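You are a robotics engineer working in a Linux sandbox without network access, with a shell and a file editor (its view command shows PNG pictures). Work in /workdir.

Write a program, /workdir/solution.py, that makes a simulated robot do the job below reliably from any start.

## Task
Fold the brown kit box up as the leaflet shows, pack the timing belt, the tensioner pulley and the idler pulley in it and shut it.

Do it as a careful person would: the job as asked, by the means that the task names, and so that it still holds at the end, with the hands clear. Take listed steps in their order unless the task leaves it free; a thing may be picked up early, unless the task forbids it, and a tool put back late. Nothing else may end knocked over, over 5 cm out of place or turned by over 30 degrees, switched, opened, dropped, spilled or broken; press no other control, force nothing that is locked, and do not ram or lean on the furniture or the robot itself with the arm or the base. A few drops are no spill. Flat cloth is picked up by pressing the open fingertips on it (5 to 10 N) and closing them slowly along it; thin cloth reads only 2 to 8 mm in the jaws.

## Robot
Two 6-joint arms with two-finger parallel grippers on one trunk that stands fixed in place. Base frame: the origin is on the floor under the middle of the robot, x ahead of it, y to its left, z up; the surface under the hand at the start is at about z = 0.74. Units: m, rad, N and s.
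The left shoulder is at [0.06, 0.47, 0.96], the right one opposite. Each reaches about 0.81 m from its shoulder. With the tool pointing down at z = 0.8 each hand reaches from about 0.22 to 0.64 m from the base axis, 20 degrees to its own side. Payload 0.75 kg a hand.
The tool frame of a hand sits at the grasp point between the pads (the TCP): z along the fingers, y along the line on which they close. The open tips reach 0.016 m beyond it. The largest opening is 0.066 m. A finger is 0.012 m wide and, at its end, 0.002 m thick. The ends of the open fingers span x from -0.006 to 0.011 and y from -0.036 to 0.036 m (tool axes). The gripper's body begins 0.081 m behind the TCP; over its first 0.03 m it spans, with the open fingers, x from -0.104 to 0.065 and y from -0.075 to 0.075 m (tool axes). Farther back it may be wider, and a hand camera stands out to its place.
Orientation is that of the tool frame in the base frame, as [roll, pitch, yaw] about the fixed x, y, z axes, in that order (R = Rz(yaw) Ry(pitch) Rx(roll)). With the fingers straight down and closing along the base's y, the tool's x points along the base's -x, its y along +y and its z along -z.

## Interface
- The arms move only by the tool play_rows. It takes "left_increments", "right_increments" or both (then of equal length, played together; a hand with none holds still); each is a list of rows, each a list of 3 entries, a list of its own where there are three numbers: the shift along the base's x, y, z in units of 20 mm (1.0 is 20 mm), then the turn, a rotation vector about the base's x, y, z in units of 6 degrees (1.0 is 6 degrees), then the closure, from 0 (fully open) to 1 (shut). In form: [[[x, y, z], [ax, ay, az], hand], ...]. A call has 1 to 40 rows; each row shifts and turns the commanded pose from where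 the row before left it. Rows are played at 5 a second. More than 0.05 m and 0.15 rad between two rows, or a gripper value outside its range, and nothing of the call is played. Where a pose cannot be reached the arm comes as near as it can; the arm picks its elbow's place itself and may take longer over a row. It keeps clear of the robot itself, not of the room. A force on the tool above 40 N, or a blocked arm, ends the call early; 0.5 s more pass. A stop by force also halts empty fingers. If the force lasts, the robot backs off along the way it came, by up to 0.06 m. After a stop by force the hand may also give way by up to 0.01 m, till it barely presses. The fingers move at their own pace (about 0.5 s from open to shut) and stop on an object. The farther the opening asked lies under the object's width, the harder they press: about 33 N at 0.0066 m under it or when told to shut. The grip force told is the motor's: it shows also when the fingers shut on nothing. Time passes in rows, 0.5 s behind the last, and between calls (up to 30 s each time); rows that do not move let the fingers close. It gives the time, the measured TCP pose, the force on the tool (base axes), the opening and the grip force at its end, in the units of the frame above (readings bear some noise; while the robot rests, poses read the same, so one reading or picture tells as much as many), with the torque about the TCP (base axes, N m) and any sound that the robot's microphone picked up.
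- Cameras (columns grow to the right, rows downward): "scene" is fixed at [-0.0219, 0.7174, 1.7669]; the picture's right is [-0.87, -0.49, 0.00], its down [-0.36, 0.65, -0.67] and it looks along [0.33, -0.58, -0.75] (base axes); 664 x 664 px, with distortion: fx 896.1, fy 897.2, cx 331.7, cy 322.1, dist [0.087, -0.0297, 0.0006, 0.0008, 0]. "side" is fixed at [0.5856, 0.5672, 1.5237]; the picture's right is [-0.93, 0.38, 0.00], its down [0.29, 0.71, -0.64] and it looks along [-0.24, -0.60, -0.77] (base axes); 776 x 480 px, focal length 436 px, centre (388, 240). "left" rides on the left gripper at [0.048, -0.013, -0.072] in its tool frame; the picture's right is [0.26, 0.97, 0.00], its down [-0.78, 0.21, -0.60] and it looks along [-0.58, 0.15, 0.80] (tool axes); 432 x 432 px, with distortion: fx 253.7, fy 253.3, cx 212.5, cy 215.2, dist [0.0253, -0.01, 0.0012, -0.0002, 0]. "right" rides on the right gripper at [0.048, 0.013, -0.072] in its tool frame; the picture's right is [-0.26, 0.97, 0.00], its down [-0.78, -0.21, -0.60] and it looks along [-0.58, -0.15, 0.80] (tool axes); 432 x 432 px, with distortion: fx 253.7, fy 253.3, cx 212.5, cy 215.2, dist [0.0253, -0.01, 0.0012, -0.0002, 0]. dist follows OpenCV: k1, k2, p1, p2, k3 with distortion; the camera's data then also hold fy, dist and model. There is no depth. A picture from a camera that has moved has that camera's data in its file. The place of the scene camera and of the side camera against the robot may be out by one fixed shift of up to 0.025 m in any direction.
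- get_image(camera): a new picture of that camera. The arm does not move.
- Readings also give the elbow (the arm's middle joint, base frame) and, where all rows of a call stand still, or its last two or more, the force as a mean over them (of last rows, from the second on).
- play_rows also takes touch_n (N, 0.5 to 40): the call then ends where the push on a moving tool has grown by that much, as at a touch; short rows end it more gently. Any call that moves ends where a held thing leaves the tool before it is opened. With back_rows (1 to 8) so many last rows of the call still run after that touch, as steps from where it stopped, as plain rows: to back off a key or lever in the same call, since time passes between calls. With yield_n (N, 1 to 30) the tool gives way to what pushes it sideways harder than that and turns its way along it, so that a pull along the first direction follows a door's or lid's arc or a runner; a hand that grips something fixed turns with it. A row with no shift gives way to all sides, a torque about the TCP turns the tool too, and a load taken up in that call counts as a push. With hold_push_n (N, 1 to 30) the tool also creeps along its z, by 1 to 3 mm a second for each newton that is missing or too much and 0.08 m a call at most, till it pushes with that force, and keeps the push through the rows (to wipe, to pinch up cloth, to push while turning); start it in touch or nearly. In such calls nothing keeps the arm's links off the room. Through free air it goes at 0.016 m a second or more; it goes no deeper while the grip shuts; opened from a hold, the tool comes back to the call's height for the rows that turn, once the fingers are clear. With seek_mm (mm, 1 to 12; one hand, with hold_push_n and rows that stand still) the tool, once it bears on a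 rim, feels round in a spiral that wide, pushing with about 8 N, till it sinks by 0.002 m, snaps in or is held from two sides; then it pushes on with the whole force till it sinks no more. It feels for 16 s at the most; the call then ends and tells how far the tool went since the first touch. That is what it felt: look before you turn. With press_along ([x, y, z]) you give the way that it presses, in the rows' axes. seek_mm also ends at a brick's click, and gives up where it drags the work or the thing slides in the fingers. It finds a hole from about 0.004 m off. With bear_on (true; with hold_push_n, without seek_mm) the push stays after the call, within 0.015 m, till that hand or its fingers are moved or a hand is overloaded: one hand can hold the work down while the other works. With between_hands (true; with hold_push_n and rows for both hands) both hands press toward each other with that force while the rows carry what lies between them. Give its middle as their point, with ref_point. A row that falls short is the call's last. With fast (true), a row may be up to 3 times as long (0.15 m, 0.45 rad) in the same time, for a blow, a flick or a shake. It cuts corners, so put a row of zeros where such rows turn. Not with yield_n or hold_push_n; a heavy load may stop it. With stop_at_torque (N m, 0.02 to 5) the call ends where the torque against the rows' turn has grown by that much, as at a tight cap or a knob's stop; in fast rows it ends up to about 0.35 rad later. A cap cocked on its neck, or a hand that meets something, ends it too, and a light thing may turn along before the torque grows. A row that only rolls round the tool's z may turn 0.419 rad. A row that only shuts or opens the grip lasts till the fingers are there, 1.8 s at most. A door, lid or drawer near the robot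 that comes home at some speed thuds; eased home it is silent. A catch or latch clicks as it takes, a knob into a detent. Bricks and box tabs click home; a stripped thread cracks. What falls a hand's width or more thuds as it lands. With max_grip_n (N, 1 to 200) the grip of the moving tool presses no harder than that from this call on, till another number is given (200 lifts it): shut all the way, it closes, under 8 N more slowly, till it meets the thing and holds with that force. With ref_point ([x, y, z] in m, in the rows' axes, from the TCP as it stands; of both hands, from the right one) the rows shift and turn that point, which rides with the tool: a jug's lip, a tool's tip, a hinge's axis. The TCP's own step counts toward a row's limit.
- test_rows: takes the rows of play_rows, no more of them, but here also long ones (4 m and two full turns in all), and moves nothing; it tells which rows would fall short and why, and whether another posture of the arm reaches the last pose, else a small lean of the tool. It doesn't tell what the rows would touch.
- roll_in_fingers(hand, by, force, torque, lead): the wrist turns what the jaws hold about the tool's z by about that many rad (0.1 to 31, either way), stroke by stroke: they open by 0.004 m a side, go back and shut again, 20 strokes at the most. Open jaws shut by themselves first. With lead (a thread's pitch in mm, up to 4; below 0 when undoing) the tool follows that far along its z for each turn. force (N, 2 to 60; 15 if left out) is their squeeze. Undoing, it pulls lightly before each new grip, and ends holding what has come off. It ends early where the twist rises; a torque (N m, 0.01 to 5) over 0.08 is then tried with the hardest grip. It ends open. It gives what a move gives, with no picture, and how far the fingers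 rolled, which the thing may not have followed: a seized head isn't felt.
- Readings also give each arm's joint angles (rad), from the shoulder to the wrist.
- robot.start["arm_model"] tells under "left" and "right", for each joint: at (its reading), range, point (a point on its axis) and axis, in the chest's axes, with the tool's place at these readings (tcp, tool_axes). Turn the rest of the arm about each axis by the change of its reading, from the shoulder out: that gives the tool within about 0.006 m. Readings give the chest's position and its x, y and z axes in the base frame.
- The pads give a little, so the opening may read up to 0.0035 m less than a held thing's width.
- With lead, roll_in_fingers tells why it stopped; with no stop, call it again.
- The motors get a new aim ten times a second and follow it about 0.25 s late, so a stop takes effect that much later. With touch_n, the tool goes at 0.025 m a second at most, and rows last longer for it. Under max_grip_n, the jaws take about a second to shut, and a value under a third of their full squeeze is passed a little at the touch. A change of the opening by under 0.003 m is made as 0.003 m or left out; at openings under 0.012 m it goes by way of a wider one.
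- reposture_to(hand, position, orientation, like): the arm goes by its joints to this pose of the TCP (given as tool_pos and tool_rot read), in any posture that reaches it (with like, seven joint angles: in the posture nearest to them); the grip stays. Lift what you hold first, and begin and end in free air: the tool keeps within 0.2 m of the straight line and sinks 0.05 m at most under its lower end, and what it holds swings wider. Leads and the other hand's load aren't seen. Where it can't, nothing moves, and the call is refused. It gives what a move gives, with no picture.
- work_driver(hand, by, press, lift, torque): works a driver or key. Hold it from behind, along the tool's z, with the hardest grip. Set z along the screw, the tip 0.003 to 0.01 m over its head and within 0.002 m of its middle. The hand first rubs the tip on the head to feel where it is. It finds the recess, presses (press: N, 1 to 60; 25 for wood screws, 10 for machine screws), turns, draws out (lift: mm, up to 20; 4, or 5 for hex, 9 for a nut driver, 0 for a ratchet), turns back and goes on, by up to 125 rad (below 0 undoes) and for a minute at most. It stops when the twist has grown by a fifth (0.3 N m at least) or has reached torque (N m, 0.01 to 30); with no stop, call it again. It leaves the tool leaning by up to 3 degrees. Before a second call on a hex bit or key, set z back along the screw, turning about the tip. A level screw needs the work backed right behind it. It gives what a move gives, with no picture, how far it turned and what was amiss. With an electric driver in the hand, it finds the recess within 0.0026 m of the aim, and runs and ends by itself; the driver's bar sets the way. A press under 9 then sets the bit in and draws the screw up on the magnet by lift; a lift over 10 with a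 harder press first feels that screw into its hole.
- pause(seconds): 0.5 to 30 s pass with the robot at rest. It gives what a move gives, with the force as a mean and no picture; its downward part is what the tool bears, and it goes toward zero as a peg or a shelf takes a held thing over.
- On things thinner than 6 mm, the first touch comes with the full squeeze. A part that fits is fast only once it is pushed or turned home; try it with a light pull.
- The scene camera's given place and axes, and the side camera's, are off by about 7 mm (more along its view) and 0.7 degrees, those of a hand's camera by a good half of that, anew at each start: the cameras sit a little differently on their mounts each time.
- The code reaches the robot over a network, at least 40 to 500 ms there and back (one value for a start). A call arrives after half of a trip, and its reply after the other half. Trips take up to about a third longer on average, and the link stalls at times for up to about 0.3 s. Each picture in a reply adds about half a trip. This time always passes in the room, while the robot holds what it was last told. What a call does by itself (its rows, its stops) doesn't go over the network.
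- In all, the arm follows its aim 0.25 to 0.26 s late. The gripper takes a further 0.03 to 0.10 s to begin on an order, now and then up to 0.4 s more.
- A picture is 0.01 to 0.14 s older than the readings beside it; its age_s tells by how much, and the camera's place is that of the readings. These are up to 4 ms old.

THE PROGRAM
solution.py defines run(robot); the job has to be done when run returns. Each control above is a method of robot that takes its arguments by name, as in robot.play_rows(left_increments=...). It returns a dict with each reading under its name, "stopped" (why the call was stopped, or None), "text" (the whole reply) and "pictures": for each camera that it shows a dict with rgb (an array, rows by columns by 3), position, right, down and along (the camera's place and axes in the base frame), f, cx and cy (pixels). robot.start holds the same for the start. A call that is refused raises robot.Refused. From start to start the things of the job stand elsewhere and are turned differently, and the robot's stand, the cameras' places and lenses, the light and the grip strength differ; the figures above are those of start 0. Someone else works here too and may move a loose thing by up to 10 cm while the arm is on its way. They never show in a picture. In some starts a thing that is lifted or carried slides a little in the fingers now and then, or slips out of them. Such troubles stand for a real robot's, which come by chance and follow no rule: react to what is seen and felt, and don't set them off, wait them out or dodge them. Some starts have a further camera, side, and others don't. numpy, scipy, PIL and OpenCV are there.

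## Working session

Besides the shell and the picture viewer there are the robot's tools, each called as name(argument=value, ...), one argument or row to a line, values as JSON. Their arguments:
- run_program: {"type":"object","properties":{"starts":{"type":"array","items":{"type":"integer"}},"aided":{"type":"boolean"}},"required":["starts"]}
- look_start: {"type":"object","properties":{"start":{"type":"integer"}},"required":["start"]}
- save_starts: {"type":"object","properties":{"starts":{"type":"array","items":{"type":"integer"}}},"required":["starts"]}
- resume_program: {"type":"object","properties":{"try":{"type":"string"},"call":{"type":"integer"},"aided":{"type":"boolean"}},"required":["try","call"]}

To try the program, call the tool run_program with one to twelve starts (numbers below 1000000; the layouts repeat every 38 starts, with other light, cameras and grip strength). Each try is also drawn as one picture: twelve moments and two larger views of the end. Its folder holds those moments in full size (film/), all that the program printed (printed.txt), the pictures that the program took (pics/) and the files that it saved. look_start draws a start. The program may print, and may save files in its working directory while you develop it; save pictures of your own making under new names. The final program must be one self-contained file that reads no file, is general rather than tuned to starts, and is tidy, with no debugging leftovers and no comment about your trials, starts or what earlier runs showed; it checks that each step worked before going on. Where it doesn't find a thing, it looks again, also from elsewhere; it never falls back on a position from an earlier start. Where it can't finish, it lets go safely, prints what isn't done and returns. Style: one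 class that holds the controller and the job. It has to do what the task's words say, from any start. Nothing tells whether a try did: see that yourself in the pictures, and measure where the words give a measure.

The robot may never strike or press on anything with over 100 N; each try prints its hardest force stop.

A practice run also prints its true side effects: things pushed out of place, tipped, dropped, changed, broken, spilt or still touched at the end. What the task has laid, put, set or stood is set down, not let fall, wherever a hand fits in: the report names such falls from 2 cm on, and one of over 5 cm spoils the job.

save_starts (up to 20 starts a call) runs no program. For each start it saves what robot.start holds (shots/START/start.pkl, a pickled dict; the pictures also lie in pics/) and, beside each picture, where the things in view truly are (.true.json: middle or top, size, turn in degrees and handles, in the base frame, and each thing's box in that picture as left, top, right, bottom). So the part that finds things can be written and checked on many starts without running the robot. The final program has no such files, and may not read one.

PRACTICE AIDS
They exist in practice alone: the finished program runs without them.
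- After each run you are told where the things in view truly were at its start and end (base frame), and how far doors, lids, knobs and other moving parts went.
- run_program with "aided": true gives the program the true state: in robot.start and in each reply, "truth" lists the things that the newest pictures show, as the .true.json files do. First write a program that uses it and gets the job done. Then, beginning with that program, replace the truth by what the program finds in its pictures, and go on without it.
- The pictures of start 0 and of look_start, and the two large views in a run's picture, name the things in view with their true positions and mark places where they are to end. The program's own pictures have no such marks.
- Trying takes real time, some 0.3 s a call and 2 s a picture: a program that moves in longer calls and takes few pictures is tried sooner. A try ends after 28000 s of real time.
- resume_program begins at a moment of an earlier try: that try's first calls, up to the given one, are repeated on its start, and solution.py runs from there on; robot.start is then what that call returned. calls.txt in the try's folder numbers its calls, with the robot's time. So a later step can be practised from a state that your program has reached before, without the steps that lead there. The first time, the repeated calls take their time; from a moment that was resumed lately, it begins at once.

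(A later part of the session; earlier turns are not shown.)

```bash
cd /workdir && cat src/30_touch.py src/40_fold.py
```

```text
    # ------------------------------------------------------- hands in the box frame

    def stance(self, camera, lean_u=0.0, lean_v=0.0):
        """Tool axes: upright with the hand's camera toward that direction, then leant (degrees) so that the
        fingers point that far toward +u and +v."""
        fingers = unit([np.tan(np.radians(lean_u)), np.tan(np.radians(lean_v)), -1])
        axis = np.cross(-W, fingers)
        return self.axes(turn(axis / np.sinc(np.arccos(-fingers[2]) / np.pi)) @ unit(camera), fingers)

    def axes(self, camera, fingers):
        x, z = self.heading(camera), self.heading(fingers)
        return np.column_stack([x, np.cross(z, x), z])

    @staticmethod
    def lean_for(hand, place):
        """How far a tool has to lean away from its shoulder to reach a place in the base frame."""
        distance = np.linalg.norm((place - SHOULDER[hand])[:2])
        return np.degrees(np.arcsin(np.clip((distance - 0.555) / (HAND + TIP[2]), 0, 0.75)))

    def reaching(self, hand, place, least):
        """Tool axes leant away from the shoulder, by at least so many degrees, and enough to reach the place."""
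        way = unit((place - SHOULDER[hand]) * [1, 1, 0])
        c, s = cos_sin(max(least, self.lean_for(hand, place)))
        return tool_axes(s * way - c * UP, np.cross(UP, way))

    def at(self, point, R, finger=None, push=(0, 0, 0), gap=None):
        """The pose that puts a fingertip on a point (mm): the one on that side, or the middle between both."""
        side = 0 if finger is None else np.sign(R[:, 1] @ self.heading(finger))
        tip = TIP + [0, side * (OPENING if gap is None else gap) / 2, 0]
        return Pose(self.world(point) - R @ tip, R, self.heading(push), gap)

    def fingertip(self, hand, finger=None):
        p, R = self.pose(hand)
        side = 0 if finger is None else np.sign(R[:, 1] @ self.heading(finger))
        return self.local(p + R @ (TIP + [0, side * self.opening(hand) / 2, 0]))

    def on(self, panel, point, folds=None):
        """Where a point of a panel, given as on the flat blank, is."""
        R, t = self.placements(folds)[panel]
        return R @ np.asarray(point, float) + t

    def go(self, hand, *poses):
        """By the joints to the first pose, and straight on through the others."""
        self.move(hand, *self.swing(hand, *poses[0][:2]), *poses[1:], step=0.035)

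    def approach(self, hand, gap, *poses):
        """Goes through free air with this opening, to a pose just short of the work."""
        if hand in self.pins:
            self.rise(hand)
        self.gap[hand] = gap
        self.go(hand, *poses)
        self.learn(hand)

    def rise(self, hand, height=85):
        """Goes up till the fingertips are at least so high (mm), as straight as the arm's reach allows."""
        p, R = self.goal[hand][:2]
        self.pins.pop(hand, None)
        way = BENCH + height * MM - (p + R @ TIP)[2]
        if way > 0.005:
            self.move(hand, self.within_reach(hand, Pose(p + UP * way, R)))

    @staticmethod
    def within_reach(hand, pose):
        """A pose in free air, brought as much nearer to the shoulder as the arm needs."""
        wrist = pose.p - pose.R[:, 2] * HAND - SHOULDER[hand]
        beyond = max(np.linalg.norm(wrist[:2]) - np.sqrt(0.585 ** 2 - wrist[2] ** 2), 0)
        return pose.shifted(-beyond * unit(wrist * [1, 1, 0]))

    def park(self, hand):
        self.rise(hand, self.safe_height(hand))
        self.go(hand, Pose(*self.rest_pose(hand)))

    def safe_height(self, hand):
        return 255 if hand == self.back and self.folds["back wall"] > 10 else 95

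    def pin(self, hand, point, force, lean):
        """Holds the card down on the bench with the shut fingertips, unless it does so already."""
        if self.pins.get(hand) == point:
            return
        R, spot = self.stance((-1, -0.3 * np.sign(lean[1]), 0), *lean), np.array([*point, 0.0])
        self.approach(hand, 0, self.at(spot + 90 * W, R), self.at(spot + 14 * W, R))
        self.move(hand, self.at(spot + 6 * W, R), *[self.at(spot + 5 * W, R, push=-f * W) for f in (8, force)])
        self.pins[hand] = point

    def grip_card(self, hand, pose):
        """Shuts the jaws gently on a panel, and feels whether it is there."""
        self.move(hand, *[pose._replace(gap=gap) for gap in (0.05, 0.035, 0.02, 0.01, 0, 0, 0)])
        if self.opening(hand) < 0.0008:
            raise Trouble("the jaws missed the card")

    def release_card(self, hand, pose, back):
        self.move(hand, pose._replace(gap=0.01), pose._replace(gap=0.02), pose.drawn_back(back))

    def overlook(self):
        """Brings the free hands to where their cameras see the box from the front and from the back."""
        ways = {}
        for hand, m in ((self.front, -1), (self.back, 1)):
            if hand not in self.pins:
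                self.rise(hand, self.safe_height(hand))
                spot = (-20, 235, 280) if self.safe_height(hand) > 200 else (-20, 150 * m, 200)
                self.gap[hand] = OPENING
                ways[hand] = self.swing(hand, *self.within_reach(hand, self.at(spot, self.stance(m * V, 0, -15 * m)))[:2])
        self.move_both(0.04, **ways)
        for hand in ways:
            self.learn(hand)
        return [self.look(name) for name in (*ways, *self.fixed)]

    def let_go(self):
        """Eases both hands off whatever they touch or hold, and draws them back."""
        for hand in HANDS:
            self.goal[hand] = Pose(*self.pose(hand))
        for hand in (self.back, self.front):
            pose = self.goal[hand]
            gap = min(self.opening(hand) + 0.016, OPENING)
            self.play({hand: [pose._replace(gap=gap)] * 3}, max_grip_n=200)
            self.move(hand, pose.drawn_back(0.05), step=0.012)
            self.learn(hand)
        self.pins.clear()

    # ------------------------------------------------------------ sides and ears

    def bench_pose(self):
        """Where the blank is folded: in front of the robot, its front toward one hand and its lid toward the other."""
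        return self.posed(0.422, -0.08, 0)

    def posed(self, x, y, degrees):
        """A pose of the box, given as for a box whose front is on the robot's right."""
        yaw = np.radians(degrees) if self.sense > 0 else np.pi - np.radians(degrees)
        return np.array([x, self.sense * y, self.box[2] + (yaw - self.box[2] + np.pi) % (2 * np.pi) - np.pi])

    def slide_blank(self):
        """Drags the flat blank to its place with one fingertip of each hand."""
        spots = {self.front: np.array([0, -100, CARD + 1]), self.back: np.array([30, 190, CARD + 1])}
        start, end = self.box, self.bench_pose()

        def pose(hand, up=0, force=0, drag=0):
            place = self.world(spots[hand])
            way = self.world(spots[hand], end) - self.world(spots[hand], start)
            pose = self.at(spots[hand] + up * W, self.reaching(hand, place, 8))
            return pose._replace(push=drag * way / (np.linalg.norm(way) + 0.005) - force * UP)

        for hand in HANDS:
            self.approach(hand, 0, pose(hand, 70), pose(hand, 12))
        ways = {hand: [pose(hand, 3), pose(hand, 0, 4), pose(hand, 0, 8)] for hand in HANDS}
        for self.box in blend([start, end], 14):
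            for hand in HANDS:
                ways[hand].append(pose(hand, 0, 8, 3))
        self.play({hand: way + [pose(hand, 0, 6), pose(hand, 4), pose(hand, 30)] for hand, way in ways.items()})

    def swung(self, panel, angle):
        """The way out along a panel from its crease, and its inner face's normal, at a fold angle."""
        R = self.placements({panel: angle})[panel][0]
        return R @ PANELS[panel][2], R[:, 2]

    def pick_up_ear(self, k):
        """Presses a fingertip against a flat front ear's edge and raises that by friction, on an arc about its crease."""
        hand, R, edge = self.front, self.stance(-U, 6 + 6 * k, 5), np.array([118.0 * k, -148.9, 0])
        self.pin(self.back, (5, 60), 20, (20, -42))
        self.approach(hand, OPENING, *[self.at(edge - 5 * V + w * W, R, -V) for w in (85, 10)])
        self.move(hand, self.at(edge - 5 * V + 3 * W, R, -V), self.at(edge - 5 * V, R, -V, -4 * W))
        for push in (7, 9, 10):
            self.move(hand, *[self.at(self.fingertip(hand, -V), R, -V, push * V - 3 * W)] * 2)
        crease = self.fingertip(hand, -V) + 60.7 * V
        rays = [s * W - c * V for c, s in map(cos_sin, range(0, 61, 5))]
        self.move(hand, *[self.at(crease + 60.7 * ray, R, -V, -9 * ray) for ray in rays],
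                  self.at(crease + 60.7 * rays[-1], R, -V, -3 * rays[-1]), self.at(crease + 68.7 * rays[-1], R, -V))
        self.folds["front ear", k] = 27

    def lift_side(self, k):
        """Grips the raised front ear, and with it lifts the side far enough for a finger to get behind that."""
        hand, (ray, normal) = self.front, self.swung(("front ear", k), 50)
        R = self.rotation(normal, -14 if k == NEAR else -6) @ self.stance(-U, 0, 40)
        spot = np.array([131 * k, -88.2, CARD / 2]) + 16 * ray
        self.pin(self.back, (5, 60), 20, (20, -42))
        self.approach(hand, OPENING, self.at((131 * k, -175, 70), R, -V), self.at((131 * k, -166, 12), R, -V))
        self.move(hand, self.at((131 * k, -156, 6), R, -V), self.at((131 * k, -120, 7), R, -V), self.at(spot - 5 * normal, R, -V),
                  *[self.at(spot - 5 * normal, R, -V, gap=gap) for gap in (0.055, 0.044, 0.033, 0.022, 0.013)],
                  *[self.at(spot, R, gap=0)] * 4)
        if self.opening(hand) < 0.0008:
            raise Trouble("the jaws missed the ear")
        way = [self.at(spot, R).turned(self.rotation(V, -k * a), self.world((96.5 * k, 0, CARD / 2))) for a in range(5, 51, 5)]
        self.move(hand, *way)
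        self.wait(4)
        self.move(hand, *way[:3:-1])
        self.release_card(hand, way[4], 0.06)
        self.folds.update({("side", k): 25, ("front ear", k): 27})

    def sweep_way(self, k, R, angles, force):
        """Poses in which the outer fingertip bears on a side near its edge, at these fold angles."""
        side, out = ("side", k), k * U
        down = unit(R[:, 2] @ self.box_axes(self.box[2]) * [1, 0, 1])
        pad = k * np.cross(V, down)
        way = []
        for angle in angles:
            ray, normal = self.swung(side, angle)
            edge = self.on(side, (144.7 * k, -60, 0), {side: angle})
            if down @ normal < 0:
                way.append(self.at(edge + down * np.clip((3 - edge[2]) / down[2], 0, 12), R, out, force * pad))
            else:
                way.append(self.at(edge - 9 * ray, R, out, force * normal))
        return way

    def sweep_side(self, k):
        """Pushes a lifted side up and far over, so that it springs back to upright.  Half way, the other finger
        twists the front ear outward, which would else prop the side up."""
        hand, side, out = self.front, ("side", k), k * U
        R = self.stance(-V, 15, 3) if k == NEAR else self.stance(V, -8, 25)
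        self.pin(self.back, (5, 60), 20, (20, -42))
        self.approach(hand, OPENING, *[self.at((151.7 * k, -60, w), R, out) for w in (85, 5)])
        spot = self.on(side, (135.7 * k, -60, 0), {side: 88})
        twist = [self.at(spot + 6 * cos_sin(a)[1] * out, turn(R[:, 2] * np.radians(-k * self.sense * a)) @ R, out + V, -5 * out)
                 for a in np.linspace(0, 83 - 3 * k, 14)]
        self.move(hand, *self.sweep_way(k, R, (20, 24), 1), *self.sweep_way(k, R, (28, 32, 36), 3),
                  *self.sweep_way(k, R, range(40, 91, 5), 5))
        self.move(hand, *twist)
        self.move(hand, *twist[::-2], twist[0], *self.sweep_way(k, R, range(95, 121, 5), 5),
                  *self.sweep_way(k, R, range(125, 151, 5), 6), *self.sweep_way(k, R, np.linspace(154, 168, 5), 7))
        self.wait(10)
        self.move(hand, *self.sweep_way(k, R, np.linspace(168, 75, 8), 0))
        self.folds.update({side: 88, ("front ear", k): -20, ("back ear", k): -20})

    def turn_ear(self, k):
        """Grips a front ear from above and turns it in."""
        hand, ear, side = self.front, ("front ear", k), ("side", k)

        def pose(angle, slope=85, up=0):
            folds = {ear: angle, side: slope}
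            Q = self.placements(folds)[ear][0]
            return self.at(self.on(ear, ((125 + up) * k, -124.2, CARD / 2), folds), self.axes(-k * Q @ V, -k * Q @ U))

        start, slope = self.folds[ear], np.clip(self.folds[side], 82, 92)
        self.pin(self.back, (-10, 62), 12, (12, -40))
        self.approach(hand, OPENING, pose(start, slope, 60), pose(start, slope, 28))
        self.move(hand, pose(start, slope), step=0.012)
        self.grip_card(hand, pose(start, slope))
        self.move(hand, *map(pose, np.linspace(start, 140, 24)))
        self.wait(6)
        self.move(hand, *map(pose, np.linspace(140, 80, 9)))
        self.release_card(hand, pose(80), 0.05)
        self.folds.update({ear: 82, side: 85})

    def sweep_ear(self, k):
        """Pushes a back ear in with the shut fingers."""
        hand, ear = self.back, ("back ear", k)
        R = self.reaching(hand, self.world((110 * k, 85, 0)), 15)

        def pose(angle):
            return self.at(self.on(ear, (142 * k, 130.2, -10), {ear: angle}), R).drawn_back(-0.018)

        start = self.folds[ear] - 30
        self.rise(hand, 95)
        self.pin(self.front, (-10, -62), 12, (5, 35))
        self.approach(hand, 0, pose(start).shifted(0.055 * UP), pose(start))
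        self.move(hand, *map(pose, np.linspace(start, 148, 21)))
        self.wait(6)
        self.move(hand, *map(pose, np.linspace(148, 65, 7)))
        self.folds[ear] = 84

    # ----------------------------------------------------------------- front wall

    def roll_pose(self, wall, over, u=0):
        """The inner finger behind the inner wall's edge, with the front wall at an angle and the rest rolled so far over."""
        top = np.interp(over, (0, 25, 110), (0, 13, 96))
        folds, total = {"front wall": wall, "wall top": top, "inner wall": over - top}, wall + over
        spot = self.on("inner wall", (u, np.interp(total, (40, 80, 188, 228), (-182, -178, -180, -190)), 0), folds)
        spot[1] -= np.interp(over, (60, 120), (2, 0))
        lean = np.interp(total, (90, 180, 215, 240), (40, 35, 18, 2))
        gap = np.clip((spot[1] + 93.1 + np.interp(over, (0, 30, 90, 115), (0, 7, 6, 0))) * MM / cos_sin(lean)[0], 0, OPENING)
        push = self.placements(folds)["inner wall"][0][:, 2] * np.interp(total, (30, 90, 120), (1, 2.5, 5))
        if over < 90:
            gap = max(gap, np.interp(wall, (42, 88), (0, 0.05)))
        return self.at(spot, self.stance(-U, 0, lean), V, push * W if over > 90 else push, gap)

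    def lift_front(self):
        """One hand tips the box by its near side, the other slips under the front wall and starts its crease."""
        front, back, u = self.front, self.back, -78
        R, hold = self.stance(-U, 0, 40), self.at((-96.5, 10, 26), self.stance(V, 0, -25))
        self.approach(front, 0, self.at((u, -215, 85), R), self.at((u, -215, 9), R))
        self.approach(back, 0.04, hold.shifted(0.07 * UP), hold.shifted(0.03 * UP))
        self.move(back, hold)
        self.set_grip(back, 0)
        if self.opening(back) < 0.0008:
            raise Trouble("the jaws missed the side")
        self.move(back, hold.shifted(0.028 * UP), step=0.008)
        self.move(front, self.at((u, -178, 6), R), step=0.012)
        self.move(back, hold, hold._replace(push=-12 * UP), step=0.008)
        self.move(front, *[self.roll_pose(a, 0, u) for a in range(15, 56, 5)])
        self.wait(2)
        self.move(front, *[self.roll_pose(a, 0, u) for a in range(45, 10, -8)], self.at((u, -215, 20), R))
        self.move(back, hold, hold._replace(gap=0.01), hold._replace(gap=0.03))
        self.folds["front wall"] = 16

    def roll_front(self):
        """Raises the front wall, rolls the inner wall over the ears, and presses its tabs into their slots."""
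        hand, R = self.front, self.stance(-U, 0, 0)
        self.pin(self.back, (15, 55), 20, (12, -30))
        self.approach(hand, 0, *[self.at((0, -210, w), self.stance(-U, 0, 40)) for w in (85, 13)])
        self.move(hand, *[self.roll_pose(wall, 0) for wall in range(15, 86, 5)])
        self.move(hand, *[self.roll_pose(88, over) for over in range(0, 127, 9)])
        self.move(hand, *[self.roll_pose(88, over) for over in (134, 143, 152)])
        self.move(hand, self.at((0, -93.1, 6), R, -V, gap=0.03), self.at((0, -93.1, 4), R, -V, -2 * W, 0.03))
        self.move(hand, *[self.at((0, -93.1 + max(gap * 500, 4.8), 4), R, gap=gap)
                          for gap in (0.024, 0.018, 0.012, 0, 0) for _ in range(3)])
        for force in (14, 22, 28):
            self.move(hand, *[self.at((0, -88.3, self.fingertip(hand)[2]), R, push=-force * W)] * 3)
        self.move(hand, *[self.at((0, -88.3, self.fingertip(hand)[2]), R, gap=gap) for gap in (0, 0, 0.024, 0.024)])
        self.folds.update(ROLLED)

    def lock_front(self):
        """Presses on the top of the front wall till both tabs have clicked home."""
        hand, R = self.front, self.stance(-V, 0, 10)
        for u in (0, -45, 45):
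            if self.clicks < 2:
                self.approach(hand, 0, self.at((u, -88, 85), R), self.at((u, -88, 60), R))
                self.move(hand, *[self.at((u, -88, 51), R, push=-f * W) for f in (0, 5, 10, 15, 20, 20, 20, 10, 0)],
                          self.at((u, -88, 85), R))
        self.folds.update(ROLLED)

    def rim_pose(self, tilt=0.0, push=0.0, up=0.0):
        """The grip from above on the rolled front wall, with the box tipped forward by so many degrees."""
        pose = self.at((0, -88.3, 20 + up), self.stance(-U), push=-push * W)
        return pose.turned(self.rotation(U, tilt), self.world((0, -93.1, 0)))

    def take_rim(self):
        hand = self.front
        self.approach(hand, 0.04, self.rim_pose(up=75), self.rim_pose(up=40))
        self.move(hand, self.rim_pose(), step=0.015)
        self.set_grip(hand, 0)
        if self.opening(hand) < 0.005:
            raise Trouble("the jaws missed the front wall")

    def leave_rim(self):
        self.move(self.front, *[self.rim_pose()._replace(gap=gap) for gap in (0, 0, 0.024, 0.024)])

    def carry_box(self, to, push):
        """Takes the box by its front wall to a pose, and holds it down there."""
        self.take_rim()
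        way = [self.rim_pose(2, up=3)]
        for self.box in blend([self.box, to], 10):
            way.append(self.rim_pose(2, up=3))
        self.move(self.front, *way, self.rim_pose(), self.rim_pose(0, push / 2), self.rim_pose(0, push))

    # ------------------------------------------------------- back wall, wings and flap

    def wing_pose(self, k, angle, folds=None, slant=30, radius=29):
        """The jaws on a wing at an angle, so far from its crease; they come from the lid's end and slant inward."""
        wing, (c, s) = ("wing", k), cos_sin(slant)
        folds = {**(folds or {}), wing: angle}
        Q = self.placements(folds)[wing][0]
        return self.at(self.on(wing, ((92 + radius) * k, 276, CARD / 2), folds),
                       self.axes(Q @ (s * V - k * c * U), Q @ (-c * V - k * s * U)))

    def raise_back(self):
        """Tips the box forward so that the lid is in the air, grips that by a wing and raises the back wall with it."""
        front, back, tilt = self.front, self.back, 35
        start, end = self.box, self.posed(0.41, 0.0, 16)

        def pose(wall, lid, tilt=0):
            return self.wing_pose(NEAR, 0, {"base": tilt, "back wall": wall, "lid": lid})

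        self.box = end
        grip = pose(self.folds["back wall"] - 1, self.folds["lid"] - 1, tilt)
        self.box = start
        self.approach(back, OPENING, grip.drawn_back(0.11))
        self.take_rim()
        way = [self.rim_pose(t, up=t / 3) for t in (4, 8, 12)]
        for self.box, t in zip(blend([start, end], 10), blend([12, tilt], 10)):
            way.append(self.rim_pose(t, up=4))
        self.move(front, *way, self.rim_pose(tilt))
        try:
            self.move(back, grip.drawn_back(0.035))
            self.learn(back)
            self.move(back, grip, step=0.015)
            self.grip_card(back, grip)
        except Trouble:
            self.move(back, grip._replace(gap=OPENING), grip.drawn_back(0.11))
            self.move(front, *[self.rim_pose(t) for t in blend([tilt, 0], 10)])
            raise
        shares = np.linspace(0, 1, 12)
        self.play({front: [self.rim_pose(tilt * (1 - t), 8 * t * t) for t in shares],
                   back: [pose(40 * t, 18 * t, tilt * (1 - t)) for t in shares]})
        self.move(back, *[pose(wall, 18) for wall in np.linspace(44, 93, 13)])
        self.wait(6)
        self.move(back, *[pose(*angles) for angles in blend([(93, 18), (44, 6)], 10)])
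        self.release_card(back, pose(44, 6), 0.07)
        self.leave_rim()
        self.folds.update({"back wall": 41, "lid": 6})

    def turn_wing(self, k):
        """Grips a wing and turns it in as far as the finger between it and the lid allows."""
        hand, start = self.back, self.folds["wing", k]
        self.carry_box(self.posed(0.41, 0.0, 16), 8)
        grip = self.wing_pose(k, start)
        self.approach(hand, OPENING, grip.drawn_back(0.075).shifted(0.05 * UP), grip.drawn_back(0.075), grip.drawn_back(0.035))
        self.move(hand, grip, step=0.015)
        self.grip_card(hand, grip)
        self.move(hand, *[self.wing_pose(k, angle) for angle in np.linspace(start, 138, 22)])
        self.wait(6)
        self.move(hand, *[self.wing_pose(k, angle) for angle in np.linspace(138, 83, 9)])
        self.release_card(hand, self.wing_pose(k, 83), 0.07)
        self.leave_rim()
        self.folds["wing", k] = 80

    def pinch_wing(self, k):
        """Squeezes a wing and the lid together like pliers, so that the wing springs back to square."""
        hand = self.back

        def pose(angle):
            half = (180 - angle) / 2
            (c, s), depth = cos_sin(half), np.interp(angle, (95, 120, 145, 160), (34, 39, 52, 56))
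            pose = self.wing_pose(k, -half, slant=35, radius=4.3 - depth * c)
            return pose._replace(gap=((depth + min(depth, 40)) * s + CARD * c) * MM)

        self.carry_box(self.posed(0.41, 0.0, 16) if k == FAR else self.posed(0.42, 0.0, -8), 24)
        wide = pose(95)._replace(gap=OPENING)
        outside = [wide.drawn_back(0.07).shifted(0.05 * UP), wide.drawn_back(0.07)]
        self.approach(hand, OPENING, *outside, wide.drawn_back(0.045))
        self.move(hand, wide, step=0.012)
        self.move(hand, *[pose(a) for a in (90, 100, 110, 120, 128, 136, 144, 150, 156, 162, 162) for _ in range(2)])
        self.wait(5)
        self.move(hand, *map(pose, (150, 135, 120, 108, 95)), wide, *outside[::-1])
        self.leave_rim()
        self.folds["wing", k] = 92

    def bend_flap(self):
        """Grips the flap and bends it in; its spring is what holds the lid shut later."""
        hand, start = self.back, [self.folds[name] for name in ("back wall", "lid", "flap")]

        def pose(wall, lid, flap):
            folds = {"back wall": wall, "lid": lid, "flap": flap}
            return self.at(self.on("flap", (0, 330, CARD / 2), folds), self.axes(-U, -self.placements(folds)["flap"][0] @ V))

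        self.carry_box(self.posed(0.40, 0.01, -2), 8)
        grip = pose(*start)
        self.approach(hand, OPENING, grip.drawn_back(0.06), grip.drawn_back(0.04))
        self.move(hand, grip, step=0.015)
        self.grip_card(hand, grip)
        self.move(hand, *[pose(*angles) for angles in blend([start, (38, 0, 115)], 24)])
        self.wait(4)
        self.move(hand, *[pose(*angles) for angles in blend([(38, 0, 115), (44, 0, 68)], 8)])
        self.release_card(hand, pose(44, 0, 68), 0.05)
        self.leave_rim()
        self.folds.update({"back wall": 38, "lid": 7, "flap": 64})

    # ------------------------------------------------------------------- shutting

    def hinge_pose(self, wall, lid, distance, push=0):
        """The upper finger on the lid, so far from its crease; when near that, the lower one is on the back wall."""
        lean = np.interp(lid, (0, 50, 70, 90), (-54, -49.5, -32, -14))
        spot = self.on("lid", (0, 139.6 + distance, 0), {"back wall": wall, "lid": lid})
        return self.at(spot, self.stance(-U, 0, lean), -V, -push * V, OPENING)

    def shut_lid(self):
        """One hand brings the back wall and the lid over; the other steadies the box, tucks the flap in and presses
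        the lid down level."""
        front, back, R = self.front, self.back, self.stance(-U, 0, 50)

        def hold(lid, push):
            return self.hinge_pose(90, lid, np.interp(lid, (50, 70, 90), (55.3, 58.5, 62.6)), push)

        def tuck(lid, flap, radius, push):
            spot = self.on("flap", (0, 312.6 + radius, -1), {"back wall": 90, "lid": lid, "flap": flap})
            return self.at(spot, R, push=push * V)

        def press(lid, up=0, push=0):
            spot = self.on("lid", (0, 292.6, -up), {"back wall": 90, "lid": lid})
            return self.at(spot, self.stance(-U, 0, 25), push=-push * W)

        behind, along = self.hinge_pose(22, 0, 160), self.heading(V)
        self.approach(front, 0, self.at((0, -120, 100), R), self.at((0, -105, 32), R))
        self.move(front, self.at((0, -95, 32), R))
        self.approach(back, OPENING, behind.shifted(0.09 * along + 0.13 * UP), behind.shifted(0.09 * along), behind)
        keys = ((22, 0, 160, 0), (40, 5, 155, 0), (55, 15, 140, 0), (68, 22, 110, 0), (78, 30, 70, 3), (88, 45, 55, 3), (90, 52, 55.5, 3))
        self.move(back, *[self.hinge_pose(*key) for key in blend(keys, 5)], *[hold(lid, 3) for lid in (54, 56, 58, 60)])
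        self.move(front, self.at((0, -140, 32), R))
        self.move(back, *[hold(lid, 3) for lid in (63, 66, 69, 72)])
        self.move(front, *[tuck(72, 60, 28, 0).shifted(-d * along) for d in (0.04, 0.015)])
        self.learn(front)
        keys = blend(((72, 55, 28, 0), (72, 80, 28, 2), (72, 95, 27, 4), (72, 106, 26, 5), (76, 104, 25, 5), (80, 102, 25, 5)), 4)
        self.move_both(**{front: [tuck(*key) for key in keys], back: [hold(key[0], 3 + key[3]) for key in keys]})
        self.move(back, hold(82, 5))
        self.move(front, tuck(80, 102, 25, 0).shifted(0.002 * UP - 0.015 * along), press(80, 15).shifted(-0.05 * along), press(80, 12))
        self.move(front, *[press(lid, 0, 4) for lid in (81, 83, 85, 87, 89)])
        for push in (4, 6, 9, 13):
            self.move(front, press(90, 0, push), press(90, 0, push))
            if self.fingertip(front)[2] < 51.5:
                break
        self.wait(15)
        self.move(back, hold(82, 0).shifted(0.03 * (along + UP)))
        self.move(front, press(90, 20), step=0.005)
        self.folds.update({"back wall": 88, "lid": 92, "flap": 87})
```

```bash
cd /workdir && cat src/20_cam.py src/25_track.py src/27_items.py
```

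```text
    # ------------------------------------------------------------------- cameras

    def look(self, name):
        """A new picture, freed of distortion; a hand's camera comes with the arm's joints and its place on the tool."""
        shot = self.robot.get_image(camera=name)["pictures"][name]
        lens = np.array([[shot["f"], 0, shot["cx"]], [0, shot.get("fy", shot["f"]), shot["cy"]], [0, 0, 1]])
        distortion = np.zeros(5) if shot.get("dist") is None else np.array(shot["dist"], float)
        picture = dict(name=name, lens=lens, rgb=cv2.undistort(np.ascontiguousarray(shot["rgb"]), lens, distortion),
                       position=np.array(shot["position"]), axes=np.column_stack([shot["right"], shot["down"], shot["along"]]))
        if name in HANDS:
            p, R = self.read_pose(name)
            picture.update(joints=self.joints(name), position=R.T @ (picture["position"] - p), axes=R.T @ picture["axes"])
        return picture

    def viewpoint(self, picture, errors=None):
        name = picture["name"]
        e = self.errors[name] if errors is None else errors
        position, axes = picture["position"] + e[:3], turn(e[3:6]) @ picture["axes"]
        if name in HANDS:
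            p, R = self.corrected(name, picture["joints"], e)
            return p + R @ position, R @ axes
        return position, axes

    def project(self, picture, points, view=None):
        """Pixels of points in the base frame; those behind the camera land far outside the picture."""
        position, axes = view or self.viewpoint(picture)
        seen = (points - position) @ axes @ picture["lens"].T
        return seen[..., :2] / np.maximum(seen[..., 2:], 0.005) + 1e4 * (seen[..., 2:] < 0)

    @staticmethod
    def sample(image, pixels, outside=np.nan):
        pixels = pixels.astype(np.float32)
        return cv2.remap(image, pixels[..., 0], pixels[..., 1], cv2.INTER_LINEAR,
                         borderMode=cv2.BORDER_CONSTANT, borderValue=(outside,) * 4)

    @staticmethod
    def colours(picture):
        """Per pixel: the brightness, and how brown it is, each blurred a little."""
        if "colours" not in picture:
            rgb = cv2.GaussianBlur(picture["rgb"].astype(np.float32), (0, 0), 0.7)
            picture["colours"] = rgb.max(2), rgb[..., 0] - 1.25 * rgb[..., 2], rgb
        return picture["colours"]

    def box_axes(self, yaw):
        """u points away from the robot whichever way round the blank lies, so the frame may be left-handed."""
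        return rot_z(yaw) * [self.sense, 1, 1]

    def world(self, points, box=None):
        """Points of the box frame (mm) in the base frame (m)."""
        x, y, yaw = self.box if box is None else box
        return np.asarray(points, float) * MM @ self.box_axes(yaw).T + [x, y, BENCH]

    def local(self, points):
        return (np.asarray(points) - [self.box[0], self.box[1], BENCH]) @ self.box_axes(self.box[2]) / MM

    def heading(self, direction):
        return self.box_axes(self.box[2]) @ np.asarray(direction, float)

    def rotation(self, axis, degrees):
        """A turn about an axis of the box frame, in the base frame."""
        return turn(self.heading(axis) * self.sense * np.radians(degrees))

    def placements(self, folds=None):
        """For each panel the turn and shift that take its flat points to where they are at these folds."""
        folds = {**self.folds, **(folds or {})}
        placed = {}
        for name, (parent, crease, out, _) in PANELS.items():
            R, t = placed.get(parent, (np.eye(3), np.zeros(3)))
            fold = turn(np.cross(out, W) * np.radians(folds[name]))
            placed[name] = R @ fold, t + R @ (crease - fold @ crease)
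        return placed

    # ------------------------------------------------------------ the flat blank

    def card_evidence(self, picture):
        """Per pixel: +1 on card, -1 on the bench and the like, 0 where it is too dark to tell."""
        bright, _, rgb = self.colours(picture)
        r, g, b = (rgb + 2).transpose(2, 0, 1)
        card_warmth, card_bright = self.card_colour[picture["name"]]
        warmth = np.log(r / b)
        greenness = np.log(g / b) / np.maximum(warmth, 0.05)
        card = np.clip((warmth - card_warmth + 0.24) / 0.1, -1, 1)
        card = np.where((card > 0) & ((greenness < 0.35) | (greenness > 0.8)), -1, card)
        lit = np.clip((bright / card_bright - 0.3) / np.where(card > 0, 0.4, 0.15), 0, 1)
        return (card * lit).astype(np.float32)

    def find_blank(self):
        """The pose (x, y, yaw) at which the flat blank best covers the card that the fixed cameras see."""
        cell, half = 0.004, 100
        xs, ys = (np.arange(low - cell * half, high + cell * half, cell) for low, high in ((0.2, 0.7), (-0.45, 0.45)))
        plane = np.stack([*np.meshgrid(xs, ys), np.full((len(ys), len(xs)), BENCH + CARD * MM)], -1)
        evidence = sum(self.sample(self.card_evidence(p), self.project(p, plane), 0) for p in map(self.look, self.fixed))

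        def match(yaw):
            shape = np.zeros((2 * half + 1,) * 2, np.uint8)
            corners = self.world(OUTLINE, (0, 0, yaw))[:, :2] / cell + half
            cv2.fillPoly(shape, [np.round(corners * 16).astype(np.int32)], 1, shift=4)
            template = 2.0 * shape - cv2.dilate(shape, np.ones((11, 11), np.uint8))
            score = cv2.matchTemplate(evidence, template.astype(np.float32), cv2.TM_CCORR)
            row, column = np.unravel_index(score.argmax(), score.shape)
            return score[row, column], xs[column + half], ys[row + half], yaw

        yaw = max(map(match, np.radians(np.arange(-180, 180, 4))))[3]
        return np.array(max(map(match, yaw + np.radians(np.arange(-2, 3))))[1:])

    @staticmethod
    def rim_points():
        """Points along the flat blank's rim, and the outward direction at each."""
        points, outward = [], []
        for a, b in np.array(RIM, float):
            along = unit(b - a)
            for u, v in np.linspace(a, b, max(2, int(np.linalg.norm(b - a) / 6))):
                points += [(s * u, v, CARD) for s in (1, -1)]
                outward += [(s * along[1], -along[0], 0) for s in (1, -1)]
        return np.array(points), np.array(outward)

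    def trace_rim(self, picture, box, view, radius):
        """Where the card ends, within so many pixels of the rim: (points of the rim, their pixels, its normal there)."""
        bright, brown, _ = self.colours(picture)
        points, outward = self.rim_points()
        facing = (outward @ self.box_axes(box[2]).T * (view[0] - self.world(points, box))).sum(1) > 0
        points = points - np.outer(facing, UP * CARD / 2)
        pixel, beyond, along = (self.project(picture, self.world(points + d, box), view)
                                for d in (0, outward, np.cross(UP, outward)))
        normal = (along - pixel)[:, ::-1] * [1, -1]
        normal /= np.linalg.norm(normal, axis=1, keepdims=True) + 1e-9
        normal *= np.sign(((beyond - pixel) * normal).sum(1))[:, None]
        offsets = np.arange(-radius - 4, radius + 4.01, 0.5)
        line = pixel[:, None] + normal[:, None] * offsets[:, None]
        profile, light = self.sample(brown, line), self.sample(bright, line)
        drop = np.nan_to_num(profile[:, 6:-10] - profile[:, 10:-6])
        i, k = np.arange(len(points)), drop[:, 1:-1].argmax(1) + 1
        curve = np.minimum(drop[i, k - 1] - 2 * drop[i, k] + drop[i, k + 1], -1e-6)
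        offset = offsets[k + 8] + np.clip(0.25 * (drop[i, k - 1] - drop[i, k + 1]) / curve, -1, 1)
        seen = (drop[i, k] > 12) & (light[i, k + 16] > 0.33 * light[i, k]) & (profile[i, k + 16] < 0.4 * profile[i, k])
        return points[seen], (pixel + normal * offset[:, None])[seen], normal[seen]

    # --------------------------------------------------------------- calibration

    def survey(self, height):
        """Looks at the flat blank from both hands at about that height, to learn where they truly are."""
        for hand in HANDS:
            self.park(hand)
        before = self.find_blank()
        pictures = [self.look(name) for name in self.fixed]
        middle = np.clip(self.world((0, 60, 0), before), (0.38, -0.04, 0), (0.44, 0.04, 1))
        for hand, m in (("right", -1), ("left", 1)):
            self.gap[hand] = OPENING
            for place, lean, roll in SURVEY:
                R = tool_axes((lean[0], m * lean[1], -1), (-np.sin(m * roll), np.cos(roll), 0))
                self.go(hand, self.within_reach(hand, Pose(middle + np.multiply(place, (1, m, 1)) + height * UP, R)))
                pictures.append(self.look(hand))
            self.park(hand)
        self.box = self.find_blank()
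        self.sense, self.front, self.back = (1, "right", "left") if np.cos(self.box[2]) > 0 else (-1, "left", "right")
        if np.any(np.abs(self.box - before) > (0.009, 0.009, 0.04)):
            raise Trouble("the blank has moved")
        self.sightings.append((self.box, pictures))
        self.calibrate()
        for hand in HANDS:
            self.goal[hand] = Pose(*self.corrected(hand, self.aim[hand]))

    def calibrate(self):
        """Fits the errors of all cameras and joints, and the blank's poses, to the pictures of all surveys together:
        first roughly by the card's area, then finely by its rim."""
        x = np.concatenate([*self.errors.values(), *(box for box, _ in self.sightings)])
        parts = np.split(np.arange(len(x)), np.cumsum([len(e) for e in self.errors.values()] + [3] * len(self.sightings)))
        own, poses = dict(zip(self.errors, parts)), parts[len(self.errors):-1]
        views = [(picture, np.r_[pose, own[picture["name"]]])
                 for pose, (_, pictures) in zip(poses, self.sightings) for picture in pictures]
        rim, outward = self.rim_points()
        band = rim[::2] + outward[::2] * np.arange(-26, 27, 4)[:, None, None]
        evidence = [self.card_evidence(picture) for picture, _ in views]

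        def cover(x):
            seen = sum(self.sample(card, self.project(p, self.world(band, x[i[:3]]), self.viewpoint(p, x[i[3:]])), 0)
                       for (p, i), card in zip(views, evidence))
            return seen[:7].sum() - seen[7:].sum()

        axes = np.eye(len(x))
        ways = [*axes[poses[-1]] * [[1], [1], [4]]]
        if len(poses) == 1:
            ways += [way for name, i in own.items() for way in (3 * axes[i[9:12]] if name in HANDS else axes[i[:2]])]
        x = climb(cover, x, ways, MM * np.array([12, 12, 6, 6, 3, 3]))
        doubt = np.concatenate([ERROR_SIZES[name in HANDS] for name in own] + [np.ones(3 * len(poses))])
        for radius in (12, 12, 8, 6, 4, 3, 3, 3):
            normal, pull, counts = np.diag(0.25 / doubt ** 2), -0.25 * x / doubt ** 2, dict.fromkeys(own, 0)
            for picture, i in views:
                points, pixels, across = self.trace_rim(picture, x[i[:3]], self.viewpoint(picture, x[i[3:]]), radius)
                miss, *nudged = [((self.project(picture, self.world(points, y[:3]), self.viewpoint(picture, y[3:])) - pixels)
                                  * across).sum(1) for y in x[i] + np.eye(len(i) + 1, len(i), -1) * 1e-5]
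                slope = (np.array(nudged) - miss) / 1e-5
                weight = 25 / max(len(miss), 25) / (1 + (3 * miss / radius) ** 2)
                normal[np.ix_(i, i)] += slope * weight @ slope.T
                pull[i] -= slope * weight @ miss
                counts[picture["name"]] += np.sum(np.abs(miss) < 1.5) >= 20
            x = x + np.linalg.solve(normal, pull)
        if min(counts[hand] for hand in HANDS) < 4:
            self.sightings.pop()
            raise Trouble("the hands' cameras don't see the blank's rim")
        self.errors, self.box = {name: x[i] for name, i in own.items()}, x[poses[-1]]
        self.sightings = [(x[i], pictures) for i, (_, pictures) in zip(poses, self.sightings)]
        for name in own:
            self.learn_colour([picture for picture in self.sightings[-1][1] if picture["name"] == name])

    def learn_colour(self, pictures):
        """Notes how warm and how bright the card looks to the camera that took these pictures."""
        inside = self.world(np.stack([*np.meshgrid(range(-80, 81, 10), range(-180, 301, 10)), np.zeros((49, 17))], -1))
        rgb = np.concatenate([self.sample(self.colours(p)[2], self.project(p, inside), 0)[self.sample(
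            self.card_evidence(p), self.project(p, inside), 0) > 0.5] for p in pictures])
        if len(rgb) > 50:
            self.card_colour[pictures[0]["name"]] = np.median(np.log(rgb[:, 0] / rgb[:, 2])), np.median(rgb[:, 0])

    # --------------------------------------------------------- following the box

    def edge_evidence(self, picture):
        """Per pixel: how clear an edge there is, and which way it runs, as the tensor's entries xx, xy and yy."""
        light = np.log(self.colours(picture)[0] + 0.25 * self.card_colour[picture["name"]][1])
        gy, gx = np.gradient(light)
        tensor = np.dstack([gx * gx, gx * gy, gy * gy]) / (gx * gx + gy * gy + 0.04 ** 2)[..., None]
        return cv2.GaussianBlur(tensor.astype(np.float32), (0, 0), 1.2)

    def agreement_with(self, pictures):
        """A function of the box's pose and folds: how well its silhouette and its edges agree with these pictures."""
        views = [(p, self.viewpoint(p), self.card_evidence(p), self.edge_evidence(p)) for p in pictures]
        slabs, rims = [], []
        for *_, corners in PANELS.values():
            slabs.append(np.array([(u, v, w) for u, v in corners for w in (0, CARD)]))
            rim = [corners[0]] + [point for a, b in zip(corners, np.roll(corners, -1, 0))
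                                  for point in blend([a, b], int(np.ceil(np.linalg.norm(b - a) / 5)))]
            rims.append(np.c_[rim, np.full(len(rim), CARD / 2)])
        cuts = np.cumsum([len(points) for points in slabs + rims])[:-1]
        joined = np.concatenate([np.arange(len(rim)) < len(rim) - 1 for rim in rims])[:-1]

        def agreement(box, folds):
            placed = list(self.placements(folds).values())
            points = self.world(np.concatenate([p @ R.T + t for p, (R, t) in zip(slabs + rims, placed * 2)]), box)
            total = 0.0
            for picture, view, card, edges in views:
                pixels = self.project(picture, points, view).astype(np.float32)
                shape = np.zeros(card.shape, np.uint8)
                for slab in np.split(np.round(pixels * 16).astype(np.int32), cuts)[:len(slabs)]:
                    cv2.fillConvexPoly(shape, cv2.convexHull(slab), 1, shift=4)
                rim = pixels[cuts[len(slabs) - 1]:]
                dx, dy = np.diff(rim, axis=0).T
                xx, xy, yy = self.sample(edges, (rim[None, 1:] + rim[None, :-1]) / 2, 0)[0].T
                across = ((xx - yy) * (dy * dy - dx * dx) - 4 * xy * dx * dy) / (np.hypot(dx, dy) + 0.5)
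                total += cv2.mean(card, shape)[0] * cv2.countNonZero(shape) + EDGE_WEIGHT * across @ joined
            return total

        return agreement

    def fit_box(self, pictures, watch, former):
        """Finds the box's pose and folds in the pictures.  The watched folds may have come out as expected, have
        stayed as they were, or be at any other angle."""
        agreement, names = self.agreement_with(pictures), list(PANELS)[1:]
        units = np.r_[MM, MM, 0.007, np.ones(len(names))]
        expected, unchanged = (np.r_[self.box, [folds[name] for name in names]] / units for folds in (self.folds, former))
        doubt = np.r_[[np.inf] * 3, [12 if name in watch else 3 for name in names]]
        axes = dict(zip(["x", "y", "yaw", *names], np.eye(len(units))))
        shifts = [axes["x"], axes["y"], axes["yaw"],
                  axes["yaw"] + 0.7 * (np.cos(self.box[2]) * axes["x"] + np.sin(self.box[2]) * axes["y"])]
        loose = [name for name in names if (name in watch or abs(self.folds[name]) > 2) and name not in self.locked]
        turns = [axes[name] for name in loose]
        turns += [axes[name] - 0.75 * axes[PANELS[name][0]] for name in loose if PANELS[name][0] in loose]

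        def score(x):
            change = np.log1p((np.minimum(np.abs(x - expected), np.abs(x - unchanged)) / doubt) ** 2).sum()
            return agreement(x[:3] * units[:3], dict(zip(names, x[3:]))) - CHANGE_COST * change

        x = max((climb(score, x, shifts, (30, 15, 15, 8, 4, 2)) for x in (expected, unchanged)), key=score)
        for _ in range(2):
            for name in watch:
                angles = np.arange(-72 if "ear" in name[0] else 0, 125, 3)
                x = max([x] + [x + axes[name] * (angle - x @ axes[name]) for angle in angles], key=score)
            x = climb(score, x, shifts + turns, (8, 4, 2, 1))
        x = climb(score, x, shifts + turns, (1, 0.5, 0.5))
        self.box = x[:3] * units[:3]
        self.folds.update(zip(names, x[3:]))

    # ------------------------------------------------------------ finding the parts

    def match_part(self, name, picture, centre, span):
        """The best match for a part's colour and shape, seen from above, in a region: (score, (x, y, yaw))."""
        cell, half = 0.0015, 42
        xs, ys = (c + cell * np.arange(-int(s / cell) - half, int(s / cell) + half + 1) for c, s in zip(centre, span))
        plane = np.stack([*np.meshgrid(xs, ys), np.full((len(ys), len(xs)), BENCH + PART_HEIGHT)], -1)
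        r, g, b = (self.sample(self.colours(picture)[2], self.project(picture, plane), 0) + 10).transpose(2, 0, 1)
        x, y = np.meshgrid(*[cell * np.arange(-half, half + 1)] * 2)

        def scores(tint, depth):
            shape, near = np.clip(0.5 + depth / cell, 0, 1).astype(np.float32), (depth > -0.011).astype(np.float32)
            shape = (shape - shape.sum() / near.sum()) * near
            total, squares = (cv2.matchTemplate(t, near, cv2.TM_CCORR) for t in (tint, tint ** 2))
            spread = np.maximum(squares - total ** 2 / near.sum(), 0.012 * near.sum())
            return cv2.matchTemplate(tint, shape, cv2.TM_CCORR) / np.sqrt(spread * (shape ** 2).sum())

        if name == BELT:
            blue = cv2.morphologyEx(np.clip(2 * np.log(b / r) - 0.2, 0, 1), cv2.MORPH_CLOSE, np.ones((7, 7)))

            def sleeve(yaw):
                along, across = x * np.cos(yaw) + y * np.sin(yaw), y * np.cos(yaw) - x * np.sin(yaw)
                score = scores(blue, np.minimum(SLEEVE / 2 - np.abs(along), PARTS[BELT].width / 2 - np.abs(across)))
                row, column = np.unravel_index(score.argmax(), score.shape)
                return score[row, column], (xs[column + half], ys[row + half], yaw)

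            yaw = max(map(sleeve, np.radians(np.arange(-90, 90, 12))))[1][2]
            return max(map(sleeve, yaw + np.radians(np.arange(-8, 9, 2))))

        radius = np.hypot(x, y)
        orange = np.clip((np.log(r / g) - 0.4 * np.abs(np.log(g / b)) - 0.08) / 0.45, 0, 1)
        score = scores(orange, np.minimum(RING[1] - radius, radius - RING[0]))
        for _ in range(3):
            row, column = np.unravel_index(score.argmax(), score.shape)
            window = np.s_[row:row + 2 * half + 1, column:column + 2 * half + 1]
            ring, rim = g[window][np.abs(radius - 0.016) < 0.001], r[window][np.abs(radius - 0.023) < 0.001]
            black_rim = np.median(rim) < 1.29 * np.median(ring)
            if black_rim == (name == IDLER):
                return score[row, column], (xs[column + half], ys[row + half], 0.0)
            cv2.circle(score, (int(column), int(row)), 26, 0, -1)
        return 0.0, (*centre, 0.0)

    def find_part(self, name):
        """Where a part lies, as the cameras see it from afar; its hand looks from more places if need be."""
        hand = PARTS[name].hand
        m = np.sign(SHOULDER[hand][1])
        for x, y, z in ((0.40, 0.40, 1.0), (0.54, 0.33, 0.97), (0.30, 0.36, 0.97), (0.52, 0.52, 0.95), (0.40, 0.12, 1.02)):
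            self.rise(hand, self.safe_height(hand))
            self.gap[hand] = OPENING
            self.go(hand, Pose(np.array([x, m * y, z]), tool_axes((0.15, 0, -1), V)))
            for camera in (hand, *self.fixed):
                score, place = self.match_part(name, self.look(camera), (0.5, m * 0.27), (0.28, 0.41))
                if score > (0.74 if camera == hand else 0.7):
                    return np.array(place)
        raise Trouble(f"the {name} isn't to be seen")
```

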